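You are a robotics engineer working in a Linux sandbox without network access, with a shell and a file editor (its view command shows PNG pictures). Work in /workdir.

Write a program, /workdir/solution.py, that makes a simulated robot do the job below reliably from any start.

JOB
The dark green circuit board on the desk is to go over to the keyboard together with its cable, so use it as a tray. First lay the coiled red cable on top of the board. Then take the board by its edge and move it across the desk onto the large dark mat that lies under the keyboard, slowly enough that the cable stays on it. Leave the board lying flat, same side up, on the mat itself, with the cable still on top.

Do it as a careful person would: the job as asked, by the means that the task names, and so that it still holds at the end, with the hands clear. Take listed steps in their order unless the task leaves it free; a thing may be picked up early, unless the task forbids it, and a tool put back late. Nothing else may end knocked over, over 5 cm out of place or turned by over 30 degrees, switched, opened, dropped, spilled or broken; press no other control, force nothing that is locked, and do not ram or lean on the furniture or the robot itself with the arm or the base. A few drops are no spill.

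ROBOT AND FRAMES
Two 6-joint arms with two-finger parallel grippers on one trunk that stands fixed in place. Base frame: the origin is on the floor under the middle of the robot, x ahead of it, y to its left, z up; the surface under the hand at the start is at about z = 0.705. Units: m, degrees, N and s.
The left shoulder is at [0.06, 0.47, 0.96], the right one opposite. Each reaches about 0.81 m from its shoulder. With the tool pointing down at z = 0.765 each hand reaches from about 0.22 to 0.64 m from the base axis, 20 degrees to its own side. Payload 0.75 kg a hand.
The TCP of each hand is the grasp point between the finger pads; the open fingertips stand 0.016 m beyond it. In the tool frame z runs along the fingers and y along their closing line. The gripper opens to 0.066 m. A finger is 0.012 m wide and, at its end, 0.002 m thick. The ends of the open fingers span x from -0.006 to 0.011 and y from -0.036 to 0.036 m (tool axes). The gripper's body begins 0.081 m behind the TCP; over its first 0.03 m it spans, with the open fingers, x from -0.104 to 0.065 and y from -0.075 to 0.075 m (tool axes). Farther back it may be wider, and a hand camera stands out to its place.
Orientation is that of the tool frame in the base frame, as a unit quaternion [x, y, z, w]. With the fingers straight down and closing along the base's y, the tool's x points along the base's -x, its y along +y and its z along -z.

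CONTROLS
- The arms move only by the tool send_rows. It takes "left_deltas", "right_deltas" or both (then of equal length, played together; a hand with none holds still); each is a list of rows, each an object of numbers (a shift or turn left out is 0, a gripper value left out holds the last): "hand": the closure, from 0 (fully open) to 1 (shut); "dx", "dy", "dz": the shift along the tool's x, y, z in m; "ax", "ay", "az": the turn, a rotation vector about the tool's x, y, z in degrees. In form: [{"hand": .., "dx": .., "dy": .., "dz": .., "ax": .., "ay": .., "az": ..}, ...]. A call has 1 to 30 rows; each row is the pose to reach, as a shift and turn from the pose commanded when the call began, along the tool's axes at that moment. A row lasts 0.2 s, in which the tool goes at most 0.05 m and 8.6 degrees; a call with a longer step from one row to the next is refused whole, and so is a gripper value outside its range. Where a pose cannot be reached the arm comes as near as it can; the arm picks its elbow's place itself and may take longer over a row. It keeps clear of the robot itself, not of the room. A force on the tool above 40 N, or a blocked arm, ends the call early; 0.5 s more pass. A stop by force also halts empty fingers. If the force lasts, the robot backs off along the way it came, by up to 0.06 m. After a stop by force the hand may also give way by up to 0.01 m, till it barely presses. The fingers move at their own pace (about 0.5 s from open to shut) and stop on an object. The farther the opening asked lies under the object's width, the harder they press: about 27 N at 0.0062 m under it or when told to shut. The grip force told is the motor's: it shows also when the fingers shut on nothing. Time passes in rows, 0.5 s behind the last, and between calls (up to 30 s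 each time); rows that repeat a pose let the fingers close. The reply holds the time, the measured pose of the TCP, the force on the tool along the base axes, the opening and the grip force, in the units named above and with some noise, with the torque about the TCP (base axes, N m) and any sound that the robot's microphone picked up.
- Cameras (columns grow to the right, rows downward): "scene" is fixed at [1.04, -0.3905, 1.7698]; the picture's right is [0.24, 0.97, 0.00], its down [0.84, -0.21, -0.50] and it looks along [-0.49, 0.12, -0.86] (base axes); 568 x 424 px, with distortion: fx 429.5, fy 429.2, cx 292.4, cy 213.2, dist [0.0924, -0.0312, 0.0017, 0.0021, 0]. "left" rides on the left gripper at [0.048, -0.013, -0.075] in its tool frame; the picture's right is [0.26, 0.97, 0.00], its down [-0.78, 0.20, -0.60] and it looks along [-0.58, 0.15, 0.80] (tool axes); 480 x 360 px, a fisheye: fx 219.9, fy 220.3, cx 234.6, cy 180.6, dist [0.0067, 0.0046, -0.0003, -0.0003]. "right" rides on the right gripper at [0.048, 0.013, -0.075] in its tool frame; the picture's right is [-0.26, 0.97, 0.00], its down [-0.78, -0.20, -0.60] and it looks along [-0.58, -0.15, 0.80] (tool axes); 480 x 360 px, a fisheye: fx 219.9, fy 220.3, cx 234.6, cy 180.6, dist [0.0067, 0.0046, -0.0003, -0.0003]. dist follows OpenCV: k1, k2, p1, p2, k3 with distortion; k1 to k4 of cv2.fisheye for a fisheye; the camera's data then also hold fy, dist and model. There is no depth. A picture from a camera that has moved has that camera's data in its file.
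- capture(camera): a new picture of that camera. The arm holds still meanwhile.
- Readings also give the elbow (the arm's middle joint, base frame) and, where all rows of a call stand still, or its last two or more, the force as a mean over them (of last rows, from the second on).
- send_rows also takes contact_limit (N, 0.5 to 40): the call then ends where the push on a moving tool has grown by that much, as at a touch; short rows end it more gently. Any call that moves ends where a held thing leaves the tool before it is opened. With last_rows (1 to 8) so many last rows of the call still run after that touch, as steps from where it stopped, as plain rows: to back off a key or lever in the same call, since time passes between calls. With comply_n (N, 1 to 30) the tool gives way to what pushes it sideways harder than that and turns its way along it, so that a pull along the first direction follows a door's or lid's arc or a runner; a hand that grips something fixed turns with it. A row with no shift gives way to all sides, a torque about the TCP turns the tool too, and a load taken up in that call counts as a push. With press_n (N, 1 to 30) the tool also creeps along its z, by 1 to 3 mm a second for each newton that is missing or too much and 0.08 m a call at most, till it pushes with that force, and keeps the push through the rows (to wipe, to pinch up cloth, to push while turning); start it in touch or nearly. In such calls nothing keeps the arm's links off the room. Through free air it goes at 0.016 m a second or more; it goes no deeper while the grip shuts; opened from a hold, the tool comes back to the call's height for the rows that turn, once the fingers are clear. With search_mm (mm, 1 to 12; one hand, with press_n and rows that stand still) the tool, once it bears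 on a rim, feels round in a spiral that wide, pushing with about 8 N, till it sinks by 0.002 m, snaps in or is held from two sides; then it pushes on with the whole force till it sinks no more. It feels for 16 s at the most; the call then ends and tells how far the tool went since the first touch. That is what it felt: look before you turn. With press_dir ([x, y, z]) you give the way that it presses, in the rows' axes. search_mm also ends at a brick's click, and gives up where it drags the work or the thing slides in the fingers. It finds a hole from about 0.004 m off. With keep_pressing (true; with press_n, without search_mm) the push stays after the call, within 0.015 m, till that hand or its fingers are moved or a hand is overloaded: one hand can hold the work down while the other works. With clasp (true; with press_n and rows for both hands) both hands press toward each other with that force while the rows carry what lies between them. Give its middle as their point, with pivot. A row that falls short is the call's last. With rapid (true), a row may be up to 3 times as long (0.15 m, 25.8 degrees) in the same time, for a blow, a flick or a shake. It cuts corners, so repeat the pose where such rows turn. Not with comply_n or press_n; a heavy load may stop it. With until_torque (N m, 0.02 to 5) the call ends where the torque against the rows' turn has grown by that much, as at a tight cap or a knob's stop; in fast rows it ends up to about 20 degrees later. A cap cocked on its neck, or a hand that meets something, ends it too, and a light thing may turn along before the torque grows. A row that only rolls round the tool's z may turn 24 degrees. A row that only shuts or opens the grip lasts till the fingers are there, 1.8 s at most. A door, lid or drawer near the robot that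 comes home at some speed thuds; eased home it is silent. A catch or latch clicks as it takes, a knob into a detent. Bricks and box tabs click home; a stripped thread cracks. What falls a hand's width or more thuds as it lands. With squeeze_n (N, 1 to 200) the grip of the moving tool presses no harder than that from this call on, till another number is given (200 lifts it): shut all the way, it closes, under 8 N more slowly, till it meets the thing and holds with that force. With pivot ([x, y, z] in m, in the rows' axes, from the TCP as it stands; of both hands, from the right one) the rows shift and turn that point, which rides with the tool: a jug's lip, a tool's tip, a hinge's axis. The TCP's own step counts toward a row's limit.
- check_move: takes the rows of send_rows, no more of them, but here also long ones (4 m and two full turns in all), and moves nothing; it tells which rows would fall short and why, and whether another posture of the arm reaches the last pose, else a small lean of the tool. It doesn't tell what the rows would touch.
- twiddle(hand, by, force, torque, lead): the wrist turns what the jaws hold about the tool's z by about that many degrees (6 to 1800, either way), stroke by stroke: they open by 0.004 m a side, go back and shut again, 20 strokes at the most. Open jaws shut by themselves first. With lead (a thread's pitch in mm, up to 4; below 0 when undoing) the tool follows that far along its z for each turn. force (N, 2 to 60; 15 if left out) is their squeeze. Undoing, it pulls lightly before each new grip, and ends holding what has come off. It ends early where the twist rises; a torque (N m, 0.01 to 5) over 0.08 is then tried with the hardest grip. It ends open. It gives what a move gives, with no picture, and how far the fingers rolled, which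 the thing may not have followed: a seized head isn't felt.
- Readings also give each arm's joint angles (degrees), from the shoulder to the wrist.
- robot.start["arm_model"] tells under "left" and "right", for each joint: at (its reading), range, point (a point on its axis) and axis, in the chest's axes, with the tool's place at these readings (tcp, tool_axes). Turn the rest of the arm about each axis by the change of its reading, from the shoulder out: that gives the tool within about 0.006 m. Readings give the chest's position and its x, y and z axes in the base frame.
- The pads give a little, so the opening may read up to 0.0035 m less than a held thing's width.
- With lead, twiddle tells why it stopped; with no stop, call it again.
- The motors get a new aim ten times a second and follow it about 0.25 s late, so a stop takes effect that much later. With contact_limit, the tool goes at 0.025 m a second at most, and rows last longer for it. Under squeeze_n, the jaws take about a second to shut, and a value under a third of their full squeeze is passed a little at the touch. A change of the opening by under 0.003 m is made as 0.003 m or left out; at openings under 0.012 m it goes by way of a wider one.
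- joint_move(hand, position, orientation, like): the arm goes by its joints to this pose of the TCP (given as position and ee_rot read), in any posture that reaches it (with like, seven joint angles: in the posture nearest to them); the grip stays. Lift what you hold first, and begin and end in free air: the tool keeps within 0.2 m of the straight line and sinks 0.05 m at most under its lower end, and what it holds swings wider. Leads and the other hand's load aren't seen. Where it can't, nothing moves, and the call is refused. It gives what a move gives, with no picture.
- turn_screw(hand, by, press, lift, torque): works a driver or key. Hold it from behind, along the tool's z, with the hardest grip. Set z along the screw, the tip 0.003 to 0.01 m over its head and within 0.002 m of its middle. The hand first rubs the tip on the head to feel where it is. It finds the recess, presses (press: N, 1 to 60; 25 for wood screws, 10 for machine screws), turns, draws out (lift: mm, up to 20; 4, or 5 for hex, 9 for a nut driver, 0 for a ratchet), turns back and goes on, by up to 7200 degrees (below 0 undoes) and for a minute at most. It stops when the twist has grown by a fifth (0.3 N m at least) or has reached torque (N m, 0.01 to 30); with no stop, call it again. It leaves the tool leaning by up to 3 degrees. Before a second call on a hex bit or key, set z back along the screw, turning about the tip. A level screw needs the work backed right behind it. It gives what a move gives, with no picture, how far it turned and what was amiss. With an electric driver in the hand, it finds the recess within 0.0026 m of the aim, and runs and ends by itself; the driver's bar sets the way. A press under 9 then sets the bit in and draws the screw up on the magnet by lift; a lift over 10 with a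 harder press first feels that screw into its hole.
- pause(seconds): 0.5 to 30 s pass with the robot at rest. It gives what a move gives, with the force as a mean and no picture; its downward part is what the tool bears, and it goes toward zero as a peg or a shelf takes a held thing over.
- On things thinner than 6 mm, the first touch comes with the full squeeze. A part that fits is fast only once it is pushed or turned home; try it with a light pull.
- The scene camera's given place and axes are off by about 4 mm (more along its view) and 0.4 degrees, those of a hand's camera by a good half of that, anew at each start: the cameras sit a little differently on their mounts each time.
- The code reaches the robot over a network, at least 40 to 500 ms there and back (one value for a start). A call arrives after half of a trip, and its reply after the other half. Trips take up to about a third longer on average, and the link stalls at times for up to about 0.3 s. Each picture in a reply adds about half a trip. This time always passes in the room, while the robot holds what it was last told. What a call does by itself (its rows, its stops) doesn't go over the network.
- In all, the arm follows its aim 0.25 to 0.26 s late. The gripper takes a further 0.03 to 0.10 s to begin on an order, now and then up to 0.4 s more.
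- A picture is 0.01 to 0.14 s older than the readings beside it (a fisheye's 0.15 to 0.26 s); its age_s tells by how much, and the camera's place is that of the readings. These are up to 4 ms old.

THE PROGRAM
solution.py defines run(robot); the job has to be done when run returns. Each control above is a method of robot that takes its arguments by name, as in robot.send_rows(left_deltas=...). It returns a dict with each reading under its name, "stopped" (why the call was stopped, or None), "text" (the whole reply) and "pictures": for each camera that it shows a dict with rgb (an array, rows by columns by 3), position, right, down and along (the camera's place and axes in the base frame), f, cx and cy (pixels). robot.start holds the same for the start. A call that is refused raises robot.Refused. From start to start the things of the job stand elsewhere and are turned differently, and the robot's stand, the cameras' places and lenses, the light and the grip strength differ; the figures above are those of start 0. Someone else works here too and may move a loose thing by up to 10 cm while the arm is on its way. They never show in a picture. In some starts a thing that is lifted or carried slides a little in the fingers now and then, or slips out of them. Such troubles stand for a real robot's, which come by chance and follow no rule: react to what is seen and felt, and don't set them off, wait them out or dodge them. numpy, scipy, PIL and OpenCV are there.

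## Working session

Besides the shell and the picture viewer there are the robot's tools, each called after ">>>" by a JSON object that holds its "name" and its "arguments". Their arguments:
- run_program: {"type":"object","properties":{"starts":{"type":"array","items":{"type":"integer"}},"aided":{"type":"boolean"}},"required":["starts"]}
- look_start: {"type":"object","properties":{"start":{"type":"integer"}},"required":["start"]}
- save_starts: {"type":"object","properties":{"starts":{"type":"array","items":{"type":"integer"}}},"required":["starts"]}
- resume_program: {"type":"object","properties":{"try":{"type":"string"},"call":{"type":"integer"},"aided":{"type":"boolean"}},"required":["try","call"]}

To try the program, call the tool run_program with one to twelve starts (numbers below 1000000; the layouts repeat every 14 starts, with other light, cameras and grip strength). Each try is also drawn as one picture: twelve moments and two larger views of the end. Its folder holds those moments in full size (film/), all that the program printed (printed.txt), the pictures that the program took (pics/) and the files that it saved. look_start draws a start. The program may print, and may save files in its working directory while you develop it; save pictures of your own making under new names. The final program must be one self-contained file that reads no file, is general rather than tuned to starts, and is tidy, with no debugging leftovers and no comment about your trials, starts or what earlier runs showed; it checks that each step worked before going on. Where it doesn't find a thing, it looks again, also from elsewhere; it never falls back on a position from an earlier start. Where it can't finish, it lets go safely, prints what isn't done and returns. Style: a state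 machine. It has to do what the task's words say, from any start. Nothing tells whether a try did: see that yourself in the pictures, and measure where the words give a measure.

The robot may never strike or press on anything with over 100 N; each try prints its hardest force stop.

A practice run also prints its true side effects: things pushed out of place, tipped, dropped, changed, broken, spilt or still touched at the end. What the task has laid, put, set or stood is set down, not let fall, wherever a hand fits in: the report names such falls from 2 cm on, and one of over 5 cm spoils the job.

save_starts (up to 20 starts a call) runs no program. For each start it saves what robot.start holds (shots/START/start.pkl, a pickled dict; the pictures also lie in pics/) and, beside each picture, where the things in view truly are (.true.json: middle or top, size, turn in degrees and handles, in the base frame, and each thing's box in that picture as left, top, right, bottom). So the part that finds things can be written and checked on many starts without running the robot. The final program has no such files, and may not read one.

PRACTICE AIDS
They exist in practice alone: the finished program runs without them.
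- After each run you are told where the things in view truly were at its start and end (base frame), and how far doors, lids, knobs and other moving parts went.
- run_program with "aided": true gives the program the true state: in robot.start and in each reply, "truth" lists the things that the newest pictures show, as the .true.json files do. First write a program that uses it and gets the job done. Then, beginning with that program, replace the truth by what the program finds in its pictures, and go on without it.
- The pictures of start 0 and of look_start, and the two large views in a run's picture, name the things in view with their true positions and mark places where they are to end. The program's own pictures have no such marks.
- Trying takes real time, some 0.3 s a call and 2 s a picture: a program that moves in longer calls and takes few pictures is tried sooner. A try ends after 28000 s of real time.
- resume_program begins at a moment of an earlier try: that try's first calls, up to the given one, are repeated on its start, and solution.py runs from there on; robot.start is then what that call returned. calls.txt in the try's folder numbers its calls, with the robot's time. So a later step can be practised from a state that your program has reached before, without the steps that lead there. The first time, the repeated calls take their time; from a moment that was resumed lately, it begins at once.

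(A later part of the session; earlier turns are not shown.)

>>> {"name": "run_program", "arguments": {"starts": [0], "aided": true}}

```text
start 0: the program ran to its end; ended at 479 s after 237 calls; force stops 0; side effects: none; picture: runs/004_start0/film.png
truly, at the start (base frame, m): coiled cable middle [0.401, 0.077, 0.712], turned -142.0 degrees; sound card middle [0.429, 0.242, 0.714], turned -76.0 degrees; desk pad middle [0.417, -0.41, 0.696], turned -90.0 degrees; control key middle [0.486, -0.269, 0.726], slid to -0.0 (shut 0.0, open 0.004); function key middle [0.469, -0.289, 0.726], slid to -0.0 (shut 0.0, open 0.004); alt key middle [0.454, -0.308, 0.726], slid to -0.0 (shut 0.0, open 0.004); shift key middle [0.496, -0.287, 0.727], slid to -0.0 (shut 0.0, open 0.004); letter z key middle [0.476, -0.311, 0.727], slid to -0.0 (shut 0.0, open 0.004); letter x key middle [0.464, -0.325, 0.727], slid to -0.0 (shut 0.0, open 0.004); caps lock key middle [0.514, -0.296, 0.728], slid to -0.0 (shut 0.0, open 0.004); letter c key middle [0.452, -0.34, 0.727], slid to -0.0 (shut 0.0, open 0.004); letter a key middle [0.497, -0.316, 0.728], slid to -0.0 (shut 0.0, open 0.004); letter s key middle [0.485, -0.33, 0.728], slid to -0.0 (shut 0.0, open 0.004); letter v key middle [0.44, -0.354, 0.727], slid to -0.0 (shut 0.0, open 0.004); space key middle [0.404, -0.367, 0.726], slid to -0.0 (shut 0.0, open 0.004); letter d key middle [0.472, -0.345, 0.728], slid to -0.0 (shut 0.0, open 0.004)
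truly, at the end (base frame, m): coiled cable middle [0.423, 0.236, 0.717], turned -165.0 degrees; sound card middle [0.429, 0.242, 0.714], turned -76.0 degrees; desk pad middle [0.417, -0.41, 0.696], turned -90.0 degrees; space key middle [0.404, -0.367, 0.726], slid to -0.0 (shut 0.0, open 0.004); second alt key middle [0.353, -0.427, 0.726], slid to -0.0 (shut 0.0, open 0.004); comma key middle [0.391, -0.412, 0.727], slid to -0.0 (shut 0.0, open 0.004); letter m key middle [0.403, -0.398, 0.727], slid to -0.0 (shut 0.0, open 0.004); dot key middle [0.378, -0.427, 0.727], slid to -0.0 (shut 0.0, open 0.004); letter n key middle [0.415, -0.383, 0.727], slid to -0.0 (shut 0.0, open 0.004); slash key middle [0.366, -0.441, 0.727], slid to -0.0 (shut 0.0, open 0.004); menu key middle [0.338, -0.446, 0.726], slid to -0.0 (shut 0.0, open 0.004); letter b key middle [0.427, -0.369, 0.727], slid to -0.0 (shut 0.0, open 0.004); letter k key middle [0.411, -0.417, 0.728], slid to -0.0 (shut 0.0, open 0.004); letter l key middle [0.399, -0.432, 0.728], slid to -0.0 (shut 0.0, open 0.004); letter j key middle [0.423, -0.403, 0.728], slid to -0.0 (shut 0.0, open 0.004); semicolon key middle [0.387, -0.446, 0.728], slid to -0.0 (shut 0.0, open 0.004)
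truly, parts that move: control key slides from 0 (shut) to 4 (open) mm: -0 at the start, -0 to -0 on the way, -0 at the end; function key slides from 0 (shut) to 4 (open) mm: -0 at the start, -0 to -0 on the way, -0 at the end; alt key slides from 0 (shut) to 4 (open) mm: -0 at the start, -0 to -0 on the way, -0 at the end; shift key slides from 0 (shut) to 4 (open) mm: -0 at the start, -0 to -0 on the way, -0 at the end; letter z key slides from 0 (shut) to 4 (open) mm: -0 at the start, -0 to -0 on the way, -0 at the end; letter x key slides from 0 (shut) to 4 (open) mm: -0 at the start, -0 to -0 on the way, -0 at the end; caps lock key slides from 0 (shut) to 4 (open) mm: -0 at the start, -0 to -0 on the way, -0 at the end; letter c key slides from 0 (shut) to 4 (open) mm: -0 at the start, -0 to -0 on the way, -0 at the end
0.705, 0.723]
take_board: the fingers did not get down round the bracket
== recover call 215 t 432
== inspect call 215 t 432
  218 board True True (423.8 240.7 708.0 yaw -76.0 tilt 0.0) desk 708.0 [-0.   0.  -0.6  0.4  2.6  4.3] [-1.8  0.1  0.1]  T:coil [0.423, 0.236, 0.717] y-165 t0 z[0.71, 0.724] soun [0.429, 0.242, 0.714] y-76 t0 z[0.705, 0.723]
  218 cable (436.5 239.1 712.0 yaw -164.6 tilt 0.0) rel (4.6 12.0 4.0 yaw -88.6 tilt 0.0)
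== take_board call 218 t 440
  map True [298. -46.]
  way left grip (5.7 82.2 19.6 yaw -0.0 tilt 10.0) to (378.0 75.0 709.0 yaw 180.0 tilt 0.0) rows 36 lift 0.013000000000000001 reach 0.518 0.553 margins -209 155 room 62
  226 l to (504.9 255.1 787.7 yaw -76.0 tilt 10.0) miss [-0.7 -1.5  0.5] rot [-0.2 -0.1  0.5] F [0.2, -0.9, 5.2] gap 65.5
  227 board True True (423.8 240.5 708.2 yaw -76.0 tilt 0.0) desk 708.2 [ 0.   0.  -0.6  0.4  2.7  4.3] [-1.8  0.1  0.1]  T:coil [0.423, 0.236, 0.717] y-165 t0 z[0.71, 0.724] soun [0.429, 0.242, 0.714] y-76 t0 z[0.705, 0.723]
  228 l to (505.0 254.8 749.8 yaw -76.0 tilt 10.0) miss [ 2.1 -1.2  1.2] rot [-0.1 -0.2 -0.1] F [-14.6, 7.5, 6.3] gap 65.5
  229 board True True (423.9 240.4 708.1 yaw -76.1 tilt 0.0) desk 708.1 [ 0.   0.  -0.6  0.4  2.7  4.3] [-1.8  0.1  0.1]  T:coil [0.423, 0.236, 0.717] y-165 t0 z[0.71, 0.724] soun [0.429, 0.242, 0.714] y-76 t0 z[0.705, 0.723]
  230 gap 14.0 -> 13.9 force 0.1 hand (507.3 253.2 751.0 yaw -76.1 tilt 9.7)
  231 l to (505.0 254.7 749.7 yaw -76.1 tilt 10.0) miss [ 2.2 -1.6  0.9] rot [-0.3 -0.2 -0. ] F [13.8, -7.7, -7.9] gap 13.9
  232 l to (505.0 254.7 749.7 yaw -76.1 tilt 10.0) miss [-0.4 -0.4 -0.7] rot [-0.2  0.1  0. ] F [17.4, -10.2, -7.9] gap 13.9
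  233 l to (505.0 254.7 727.7 yaw -76.1 tilt 10.0) miss [0.5 0.  1.8] rot [-0.2 -0.1 -0.2] F [-12.8, 6.2, 6.0] gap 13.9
  234 l to (505.0 254.7 727.7 yaw -76.1 tilt 10.0) miss [ 0.6 -1.3  1.5] rot [-0.2 -0.3 -0.1] F [-3.5, 2.6, 3.7] gap 13.9
  235 board False True (423.9 240.4 708.1 yaw -76.1 tilt 0.0) desk 708.1 [ 0.   0.  -0.6  0.4  2.7  4.3] [-1.8  0.1  0.1]  T:coil [0.423, 0.236, 0.717] y-165 t0 z[0.71, 0.724] soun [0.429, 0.242, 0.714] y-76 t0 z[0.705, 0.723]
take_board: the fingers did not get down round the bracket
== finish call 235 t 470
Not done: the board was not seen lying flat on the mat.
end board (423.9 240.4 708.1 yaw -76.1 tilt 0.0) margins -367 338 leads [[-0.1 -1.3 -0.3 -0.3 -0.5 -0.2]
 [ 0.2  0.5  0.4 -0.   0.3  0.3]] [[ 0.2 -0.8 -0.3 -0.4 -0.4  0.2]
 [ 0.1  0.5  0.2  0.1  0.2  0.2]]
```

```bash
cd /workdir; ls; ls runs runs/004_start0 runs/004_start0/pics; cat runs/004_start0/printed.txt | head -120; wc -l src/*.py
```

```text
build.sh
main.py
pics
runs
shots
solution.py
src
start0
tmp
runs:
002_start0
003_start1
003_start12
003_start4
004_start0

runs/004_start0:
calls.txt
film
film.png
map1.png
map10.png
map11.png
map12.png
map2.png
map3.png
map4.png
map5.png
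map6.png
map7.png
map8.png
map9.png
pics
printed.txt
solution.py

runs/004_start0/pics:
000_left.json
000_left.png
000_right.json
000_right.png
000_scene.json
000_scene.png
004_left.json
004_left.png
007_left.json
007_left.png
010_left.json
010_left.png
013_left.json
013_left.png
015_left.json
015_left.png
018_left.json
018_left.png
021_left.json
021_left.png
023_left.json
023_left.png
026_left.json
026_left.png
028_left.json
028_left.png
032_left.json
032_left.png
035_left.json
035_left.png
037_left.json
037_left.png
040_left.json
040_left.png
042_left.json
042_left.png
046_left.json
046_left.png
052_left.json
052_left.png
060_left.json
060_left.png
063_left.json
063_left.png
065_left.json
065_left.png
068_left.json
068_left.png
070_left.json
070_left.png
073_left.json
073_left.png
076_left.json
076_left.png
078_left.json
078_left.png
082_left.json
082_left.png
085_left.json
085_left.png
092_left.json
092_left.png
096_left.json
096_left.png
098_left.json
098_left.png
100_left.json
100_left.png
103_left.json
103_left.png
107_left.json
107_left.png
109_left.json
109_left.png
112_left.json
112_left.png
116_left.json
116_left.png
118_left.json
118_left.png
121_left.json
121_left.png
123_left.json
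123_left.png
127_left.json
127_left.png
129_left.json
129_left.png
133_left.json
133_left.png
136_left.json
136_left.png
139_left.json
139_left.png
141_left.json
141_left.png
143_left.json
143_left.png
147_left.json
147_left.png
149_left.json
149_left.png
152_left.json
152_left.png
156_left.json
156_left.png
158_left.json
158_left.png
160_left.json
160_left.png
162_left.json
162_left.png
166_left.json
166_left.png
168_left.json
168_left.png
174_left.json
174_left.png
177_left.json
177_left.png
179_left.json
179_left.png
182_left.json
182_left.png
184_left.json
184_left.png
187_left.json
187_left.png
189_left.json
189_left.png
193_left.json
193_left.png
196_left.json
196_left.png
199_left.json
199_left.png
201_left.json
201_left.png
203_left.json
203_left.png
206_left.json
206_left.png
209_left.json
209_left.png
214_left.json
214_left.png
217_left.json
217_left.png
220_left.json
220_left.png
222_left.json
222_left.png
224_left.json
224_left.png
227_left.json
227_left.png
229_left.json
229_left.png
235_left.json
235_left.png
238_left.json
238_left.png
240_left.json
240_left.png
242_left.json
242_left.png
245_left.json
245_left.png
248_left.json
248_left.png
250_left.json
250_left.png
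255_left.json
255_left.png
259_left.json
259_left.png
261_left.json
261_left.png
263_left.json
263_left.png
265_left.json
265_left.png
269_left.json
269_left.png
271_left.json
271_left.png
277_left.json
277_left.png
== survey call 0 t 0
== inspect call 0 t 0
    3 board True True (423.2 243.9 704.8 yaw -80.5 tilt 0.0) desk 704.8 [ 0.   0.   0.1 -0.2  1.7  0. ] [ 0.   0.  -0.1]  T:coil [0.401, 0.077, 0.712] y-142 t0 z[0.705, 0.719] soun [0.429, 0.242, 0.714] y-76 t0 z[0.705, 0.723]
    5 board True True (422.7 244.0 704.9 yaw -80.8 tilt 0.0) desk 704.9 [-0.  -0.   0.2  0.1  2.  -0.4] [-1.4  0.9 -0. ]  T:coil [0.401, 0.077, 0.712] y-142 t0 z[0.705, 0.719] soun [0.429, 0.242, 0.714] y-76 t0 z[0.705, 0.723]
    7 board True True (421.5 241.8 704.4 yaw -76.7 tilt 0.0) desk 704.4 [-0.   0.3 -0.3  0.4  2.4  3.5] [-2.2  0.3  0.2]  T:coil [0.401, 0.077, 0.712] y-142 t0 z[0.705, 0.719] soun [0.429, 0.242, 0.714] y-76 t0 z[0.705, 0.723]
    9 board True True (421.8 242.2 704.9 yaw -76.1 tilt 0.0) desk 704.9 [-0.   0.1 -0.2  0.3  2.3  4.2] [-2.1  0.3  0.3]  T:coil [0.401, 0.077, 0.712] y-142 t0 z[0.705, 0.719] soun [0.429, 0.242, 0.714] y-76 t0 z[0.705, 0.723]
  map True [298. -46.]
   15 cable None None
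== take_cable call 15 t 36
   17 cable (410.2 88.9 704.9 yaw -141.9 tilt 0.0) rel (145.9 -48.1 0.0 yaw -65.9 tilt 0.0)
  cable way left grip (8.4 27.5 18.0 yaw 155.0 tilt 0.0) seat (0.0 10.0 5.0 yaw -90.0 tilt 0.0) reach 0.546 0.450
   18 l to (420.6 62.1 782.9 yaw 13.1 tilt 0.0) miss [-0.1 -1.1  3.8] rot [-0.7  0.1  0.2] F [-3.6, 2.8, 6.6] gap 66.0
   19 cable (409.2 89.5 704.9 yaw -140.3 tilt 0.0) rel (145.1 -49.0 0.0 yaw -64.2 tilt 0.0)
   20 l to (419.6 62.7 752.9 yaw 13.1 tilt 0.0) miss [ 2.4 -0.4  2. ] rot [-0.1 -0.4  0.2] F [-0.7, 2.2, 4.7] gap 66.0
   21 cable (487.7 57.3 704.9 yaw -153.9 tilt 0.0) rel (195.2 19.4 0.0 yaw -77.8 tilt 0.0)
take_cable: the cable is no longer where it was
== recover call 21 t 45
== inspect call 21 t 45
   24 board True True (421.9 242.3 704.8 yaw -76.0 tilt 0.0) desk 704.8 [-0.   0.1 -0.2  0.3  2.3  4.2] [-2.1  0.3  0.3]  T:coil [0.48, 0.044, 0.712] y-137 t0 z[0.705, 0.719] soun [0.429, 0.242, 0.714] y-76 t0 z[0.705, 0.723]
   24 cable None None
== take_cable call 24 t 52
   26 cable (488.5 56.3 704.8 yaw -145.2 tilt 0.0) rel (196.5 19.8 -0.0 yaw -69.1 tilt 0.0)
   28 cable (488.2 56.4 704.8 yaw -138.6 tilt 0.0) rel (196.4 19.5 -0.0 yaw -62.6 tilt 0.0)
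  cable way left grip (-27.4 -8.2 19.5 yaw 110.0 tilt 10.0) seat (0.0 10.0 5.0 yaw -90.0 tilt 0.0) reach 0.558 0.420
   29 l to (503.3 80.6 784.3 yaw -28.6 tilt 10.0) miss [ 1.1 -0.9  1. ] rot [-0.3 -0.2  0.4] F [-3.1, 1.6, 4.7] gap 66.0
   30 cable (487.3 56.4 704.8 yaw -138.9 tilt 0.0) rel (196.2 18.6 -0.0 yaw -62.9 tilt 0.0)
   31 l to (502.4 80.6 754.3 yaw -28.6 tilt 10.0) miss [-0.5  0.9 -1.6] rot [0.3 0.4 0.1] F [-6.7, 7.4, 4.9] gap 66.0
   32 cable (487.3 55.8 704.8 yaw -138.5 tilt 0.0) rel (196.8 18.5 -0.0 yaw -62.4 tilt 0.0)
   33 gap 28.0 -> 28.1 force 0.0 hand (501.8 81.1 752.1 yaw -28.7 tilt 9.5)
   34 l to (502.4 80.0 724.3 yaw -28.6 tilt 10.0) miss [ 1.4 -2.   2.4] rot [-0.2 -0.1 -0.1] F [-9.4, 9.2, 5.9] gap 28.1
   35 cable (487.2 55.7 704.8 yaw -138.2 tilt 0.0) rel (196.8 18.4 -0.0 yaw -62.2 tilt 0.0)
   36 l to (502.4 80.0 724.3 yaw -28.6 tilt 10.0) miss [ 0.8 -1.4  0.8] rot [-0.2 -0.1 -0.1] F [6.4, -6.0, -3.6] gap 28.1
   37 gap 0.0 -> 9.5 force 27.1 hand (503.0 79.0 725.1 yaw -28.6 tilt 10.6)
   38 l to (503.0 79.0 755.1 yaw -28.6 tilt 10.6) miss [-2.8  2.6 -9.8] rot [0.7 0.7 0.2] F [15.4, -14.2, -10.5] gap 9.5
== lay_cable call 38 t 73
   39 l to (456.2 257.7 755.1 yaw -56.2 tilt 10.2) miss [-1.  -0.3 -3.2] rot [-0.1  0.3  0.1] F [13.9, -7.3, -9.0] gap 9.2
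   40 board True True (423.1 241.5 706.2 yaw -76.2 tilt 0.0) desk 706.2 [-0.   0.3 -0.6  0.3  2.5  4.1] [-2.2  0.1 -0.1]  T:coil [0.418, 0.238, 0.738] y-163 t3 z[0.729, 0.748] soun [0.429, 0.242, 0.714] y-76 t0 z[0.705, 0.723]
   41 l to (457.4 256.8 731.4 yaw -56.3 tilt 10.2) miss [ 2.2 -0.6  1.9] rot [-0.2 -0.1  0. ] F [-11.0, 5.7, 6.7] gap 9.2
   42 gap 28.0 -> 28.2 force 0.0 hand (462.0 254.5 733.4 yaw -56.4 tilt 11.2)
   43 l to (462.0 254.5 763.4 yaw -56.4 tilt 11.2) miss [-0.5 -0.2 -1. ] rot [ 0.   0.1 -0.1] F [11.1, -4.9, -10.0] gap 28.2
== inspect call 43 t 83
   46 board True True (423.1 241.6 706.2 yaw -76.1 tilt 0.0) desk 706.2 [-0.   0.3 -0.6  0.3  2.5  4.1] [-2.2  0.1 -0.1]  T:coil [0.423, 0.236, 0.717] y-165 t0 z[0.71, 0.724] soun [0.429, 0.242, 0.714] y-76 t0 z[0.705, 0.723]
   46 cable (435.9 240.0 710.2 yaw -164.9 tilt 0.0) rel (4.6 12.0 4.0 yaw -88.7 tilt 0.0)
== take_board call 46 t 90
  map True [298. -46.]
take_board: no free place is seen on the mat
== recover call 52 t 100
== inspect call 52 t 100
   54 board True True (423.4 241.5 706.2 yaw -76.1 tilt 0.0) desk 706.2 [-0.   0.3 -0.6  0.3  2.5  4.1] [-2.2  0.1 -0. ]  T:coil [0.423, 0.236, 0.717] y-165 t0 z[0.71, 0.724] soun [0.429, 0.242, 0.714] y-76 t0 z[0.705, 0.723]
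   54 cable (436.4 239.8 710.2 yaw -164.5 tilt 0.0) rel (4.7 12.2 4.0 yaw -88.5 tilt 0.0)
== take_board call 54 t 105
  map True [298. -46.]
  way left grip (5.7 82.2 19.6 yaw -0.0 tilt 10.0) to (378.0 75.0 707.2 yaw -180.0 tilt 0.0) rows 36 lift 0.013000000000000001 reach 0.518 0.553 margins -208 180 room 61
   62 l to (504.6 255.8 785.8 yaw -76.1 tilt 10.0) miss [ 1.6 -1.5  3.6] rot [-0.9 -0.6  0.2] F [2.7, -0.9, 5.3] gap 66.0
   63 board True True (423.2 241.6 706.6 yaw -76.0 tilt 0.0) desk 706.6 [-0.   0.1 -0.5  0.3  2.5  4.2] [-2.1  0.1  0.1]  T:coil [0.423, 0.236, 0.717] y-165 t0 z[0.71, 0.724] soun [0.429, 0.242, 0.714] y-76 t0 z[0.705, 0.723]
   64 l to (504.4 256.0 748.2 yaw -76.0 tilt 10.0) miss [-1.2 -0.5 -0. ] rot [-0.1 -0.3  0.2] F [0.5, 0.0, 4.8] gap 66.0
   65 board True True (423.1 241.5 706.7 yaw -76.1 tilt 0.0) desk 706.7 [-0.   0.2 -0.5  0.3  2.5  4.2] [-2.   0.2  0.1]  T:coil [0.423, 0.236, 0.717] y-165 t0 z[0.71, 0.724] soun [0.429, 0.242, 0.714] y-76 t0 z[0.705, 0.723]
   66 gap 14.0 -> 13.9 force 0.1 hand (501.7 254.8 745.9 yaw -75.8 tilt 9.7)
   67 l to (504.2 255.8 748.3 yaw -76.1 tilt 10.0) miss [-3.1 -0.8 -2.3] rot [-0.2  0.3 -0. ] F [-12.5, 6.3, 3.5] gap 13.9
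   68 l to (504.2 255.8 748.3 yaw -76.1 tilt 10.0) miss [-1.8 -1.3 -1.1] rot [-0.3  0.3 -0. ] F [-16.2, 7.3, 4.4] gap 13.9
   69 l to (504.2 255.8 748.3 yaw -76.1 tilt 10.0) miss [ 0.1  0.8 -0.8] rot [ 0.3 -0.  -0.3] F [-15.4, 8.1, 5.2] gap 13.9
   70 l to (504.2 255.8 726.3 yaw -76.1 tilt 10.0) miss [-2.2 -1.8 -1.8] rot [-0.5  0.5  0.4] F [-10.7, 6.7, 5.3] gap 13.9
   71 board False True (423.1 241.5 706.7 yaw -76.1 tilt 0.0) desk 706.7 [-0.   0.2 -0.5  0.3  2.5  4.2] [-2.   0.2  0.1]  T:coil [0.423, 0.236, 0.717] y-165 t0 z[0.71, 0.724] soun [0.429, 0.242, 0.714] y-76 t0 z[0.705, 0.723]
take_board: the fingers did not get down round the bracket
== recover call 71 t 136
== inspect call 71 t 136
   74 board True True (423.3 241.5 706.7 yaw -76.0 tilt 0.0) desk 706.7 [-0.   0.2 -0.5  0.3  2.5  4.2] [-2.1  0.2  0.1]  T:coil [0.423, 0.236, 0.717] y-165 t0 z[0.71, 0.724] soun [0.429, 0.242, 0.714] y-76 t0 z[0.705, 0.723]
   74 cable (436.1 239.9 710.7 yaw -164.6 tilt 0.0) rel (4.7 12.0 4.0 yaw -88.7 tilt 0.0)
== take_board call 74 t 144
  map True [300. -46.]
  way left grip (5.7 82.2 19.6 yaw -0.0 tilt 10.0) to (380.0 75.0 707.7 yaw 180.0 tilt 0.0) rows 36 lift 0.013000000000000001 reach 0.517 0.554 margins -208 182 room 61
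   82 l to (504.4 256.0 786.3 yaw -76.0 tilt 10.0) miss [-0.1 -1.6  1.1] rot [-0.6 -0.3  0. ] F [3.6, -1.7, 6.2] gap 65.8
   83 board True True (423.3 241.5 706.8 yaw -76.0 tilt 0.0) desk 706.8 [-0.   0.2 -0.5  0.3  2.5  4.2] [-2.   0.2  0.1]  T:coil [0.423, 0.236, 0.717] y-165 t0 z[0.71, 0.724] soun [0.429, 0.242, 0.714] y-76 t0 z[0.705, 0.723]
   84 l to (504.5 255.9 748.4 yaw -76.0 tilt 10.0) miss [-0.6 -1.1  1. ] rot [-0.3  0.2  0.1] F [-9.8, 4.2, 5.7] gap 65.8
   85 board True True (423.2 241.4 706.9 yaw -76.0 tilt 0.0) desk 706.9 [-0.   0.1 -0.5  0.3  2.6  4.2] [-1.9  0.2  0.1]  T:coil [0.423, 0.236, 0.717] y-165 t0 z[0.71, 0.724] soun [0.429, 0.242, 0.714] y-76 t0 z[0.705, 0.723]
   86 gap 14.0 -> 13.9 force 0.1 hand (504.6 255.5 749.1 yaw -76.0 tilt 9.8)
   87 l to (504.4 255.7 726.5 yaw -76.0 tilt 10.0) miss [-0.9  0.4  0. ] rot [-0.   0.2  0.1] F [-12.5, 8.1, 5.7] gap 13.9
   88 board False True (423.2 241.4 706.9 yaw -76.0 tilt 0.0) desk 706.9 [-0.   0.1 -0.5  0.3  2.6  4.2] [-1.9  0.2  0.1]  T:coil [0.423, 0.236, 0.717] y-165 t0 z[0.71, 0.724] soun [0.429, 0.242, 0.714] y-76 t0 z[0.705, 0.723]
take_board: the fingers did not get down round the bracket
== recover call 88 t 171
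== inspect call 88 t 171
   91 board True True (423.4 241.3 707.0 yaw -76.0 tilt 0.0) desk 707.0 [-0.   0.1 -0.5  0.3  2.6  4.2] [-1.9  0.2  0.1]  T:coil [0.423, 0.236, 0.717] y-165 t0 z[0.71, 0.724] soun [0.429, 0.242, 0.714] y-76 t0 z[0.705, 0.723]
   91 cable (436.2 239.6 711.0 yaw -164.1 tilt 0.0) rel (4.7 12.0 4.0 yaw -88.1 tilt 0.0)
== take_board call 91 t 180
  map True [298. -46.]
  way left grip (5.7 82.2 19.6 yaw -0.0 tilt 10.0) to (378.0 75.0 708.0 yaw -180.0 tilt 0.0) rows 36 lift 0.013000000000000001 reach 0.518 0.553 margins -209 181 room 61
   99 l to (504.5 255.7 786.6 yaw -76.0 tilt 10.0) miss [ 3.4 -4.   4.6] rot [-0.9 -0.7 -0. ] F [1.9, -1.6, 4.8] gap 66.0
  100 board True True (423.4 241.3 707.0 yaw -76.0 tilt 0.0) desk 707.1 [-0.   0.1 -0.5  0.3  2.6  4.3] [-1.9  0.2  0.1]  T:coil [0.423, 0.236, 0.717] y-165 t0 z[0.71, 0.724] soun [0.429, 0.242, 0.714] y-76 t0 z[0.705, 0.723]
  101 l to (504.5 255.7 748.6 yaw -76.0 tilt 10.0) miss [ 0.4 -2.2  1.4] rot [-0.6 -0.2  0.1] F [0.6, -0.3, 6.0] gap 66.0
  102 board True True (423.4 241.2 707.2 yaw -76.0 tilt 0.0) desk 707.2 [-0.   0.1 -0.6  0.3  2.6  4.3] [-1.9  0.2  0.1]  T:coil [0.423, 0.236, 0.717] y-165 t0 z[0.71, 0.724] soun [0.429, 0.242, 0.714] y-76 t0 z[0.705, 0.723]
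  103 gap 14.0 -> 14.3 force 0.0 hand (504.3 254.2 748.6 yaw -75.9 tilt 9.5)
  104 l to (504.5 255.6 726.8 yaw -76.0 tilt 10.0) miss [-1.8  0.  -0.3] rot [-0.2  0.2  0. ] F [-9.8, 4.2, 5.9] gap 14.3
  105 board False True (423.4 241.2 707.2 yaw -76.0 tilt 0.0) desk 707.2 [-0.   0.1 -0.6  0.3  2.6  4.3] [-1.9  0.2  0.1]  T:coil [0.423, 0.236, 0.717] y-165 t0 z[0.71, 0.724] soun [0.429, 0.242, 0.714] y-76 t0 z[0.705, 0.723]
take_board: the fingers did not get down round the bracket
== recover call 105 t 207
== inspect call 105 t 207
  108 board True True (423.3 241.2 707.1 yaw -75.9 tilt 0.0) desk 707.1 [-0.   0.1 -0.6  0.3  2.6  4.3] [-1.9  0.2  0.1]  T:coil [0.423, 0.236, 0.717] y-165 t0 z[0.71, 0.724] soun [0.429, 0.242, 0.714] y-76 t0 z[0.705, 0.723]
  108 cable (435.9 239.7 711.1 yaw -164.0 tilt 0.0) rel (4.5 11.9 4.0 yaw -88.2 tilt 0.0)
== take_board call 108 t 216
  map True [300. -46.]
  way left grip (5.7 82.2 19.6 yaw -0.0 tilt 10.0) to (380.0 75.0 708.1 yaw 180.0 tilt 0.0) rows 36 lift 0.013000000000000001 reach 0.517 0.554 margins -208 175 room 61
  116 l to (504.3 255.8 786.8 yaw -75.9 tilt 10.0) miss [-0.  -1.9  0.7] rot [-1.  -0.  -0.2] F [2.0, -0.4, 6.3] gap 65.8
  117 board True True (423.3 241.2 707.2 yaw -75.9 tilt 0.0) desk 707.2 [-0.   0.1 -0.6  0.3  2.6  4.3] [-1.9  0.2  0.1]  T:coil [0.423, 0.236, 0.717] y-165 t0 z[0.71, 0.724] soun [0.429, 0.242, 0.714] y-76 t0 z[0.705, 0.723]
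  118 l to (504.5 255.7 748.8 yaw -75.9 tilt 10.0) miss [ 1.9 -1.4  2.1] rot [-0.7 -0.2 -0.2] F [-1.7, 1.0, 4.8] gap 65.8
  119 board True True (423.4 241.2 707.3 yaw -75.9 tilt 0.0) desk 707.3 [-0.   0.1 -0.6  0.3  2.6  4.3] [-1.9  0.2  0. ]  T:coil [0.423, 0.236, 0.717] y-165 t0 z[0.71, 0.724] soun [0.429, 0.242, 0.714] y-76 t0 z[0.705, 0.723]
  120 gap 14.0 -> 14.3 force 0.0 hand (505.5 254.8 748.6 yaw -75.8 tilt 9.5)
  121 l to (504.5 255.7 726.9 yaw -75.9 tilt 10.0) miss [ 0.4  1.3 -1.1] rot [ 0.4 -0.   0.2] F [-11.8, 6.7, 5.6] gap 14.3
  122 board False True (423.4 241.2 707.3 yaw -75.9 tilt 0.0) desk 707.3 [-0.   0.1 -0.6  0.3  2.6  4.3] [-1.9  0.2  0. ]  T:coil [0.423, 0.236, 0.717] y-165 t0 z[0.71, 0.724] soun [0.429, 0.242, 0.714] y-76 t0 z[0.705, 0.723]
take_board: the fingers did not get down round the bracket
== recover call 122 t 243
== inspect call 122 t 243
  125 board True True (423.4 241.3 707.2 yaw -75.9 tilt 0.0) desk 707.2 [-0.   0.1 -0.6  0.3  2.6  4.3] [-1.9  0.2  0.1]  T:coil [0.423, 0.236, 0.717] y-165 t0 z[0.71, 0.724] soun [0.429, 0.242, 0.714] y-76 t0 z[0.705, 0.723]
  125 cable (436.1 239.9 711.2 yaw -163.7 tilt 0.0) rel (4.5 12.0 4.0 yaw -87.7 tilt 0.0)
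== take_board call 125 t 251
  map True [298. -46.]
  way left grip (5.7 82.2 19.6 yaw -0.0 tilt 10.0) to (378.0 75.0 708.2 yaw -180.0 tilt 0.0) rows 36 lift 0.013000000000000001 reach 0.518 0.553 margins -208 215 room 62
  133 l to (504.5 255.8 786.8 yaw -75.9 tilt 10.0) miss [ 0.3 -1.8 -0.1] rot [-0.6 -0.   0.2] F [2.1, -0.7, 4.9] gap 65.8
  134 board True True (423.2 241.2 707.3 yaw -75.9 tilt 0.0) desk 707.3 [-0.   0.1 -0.5  0.3  2.6  4.3] [-1.8  0.2  0.2]  T:coil [0.423, 0.236, 0.717] y-165 t0 z[0.71, 0.724] soun [0.429, 0.242, 0.714] y-76 t0 z[0.705, 0.723]
  135 l to (504.3 255.7 748.9 yaw -75.9 tilt 10.0) miss [ 0.4 -1.4 -0.2] rot [-0.4  0.  -0. ] F [-14.0, 8.5, 4.7] gap 65.8
  136 board True True (423.3 241.1 707.4 yaw -76.0 tilt 0.0) desk 707.4 [-0.   0.1 -0.6  0.3  2.6  4.3] [-1.8  0.2  0.1]  T:coil [0.423, 0.236, 0.717] y-165 t0 z[0.71, 0.724] soun [0.429, 0.242, 0.714] y-76 t0 z[0.705, 0.723]
  167 src/a_geometry.py
  226 src/b_vision.py
   90 src/c_map.py
  254 src/d_arm.py
  187 src/e_plan.py
  334 src/f_job.py
   60 src/z_dev.py
 1318 total
```

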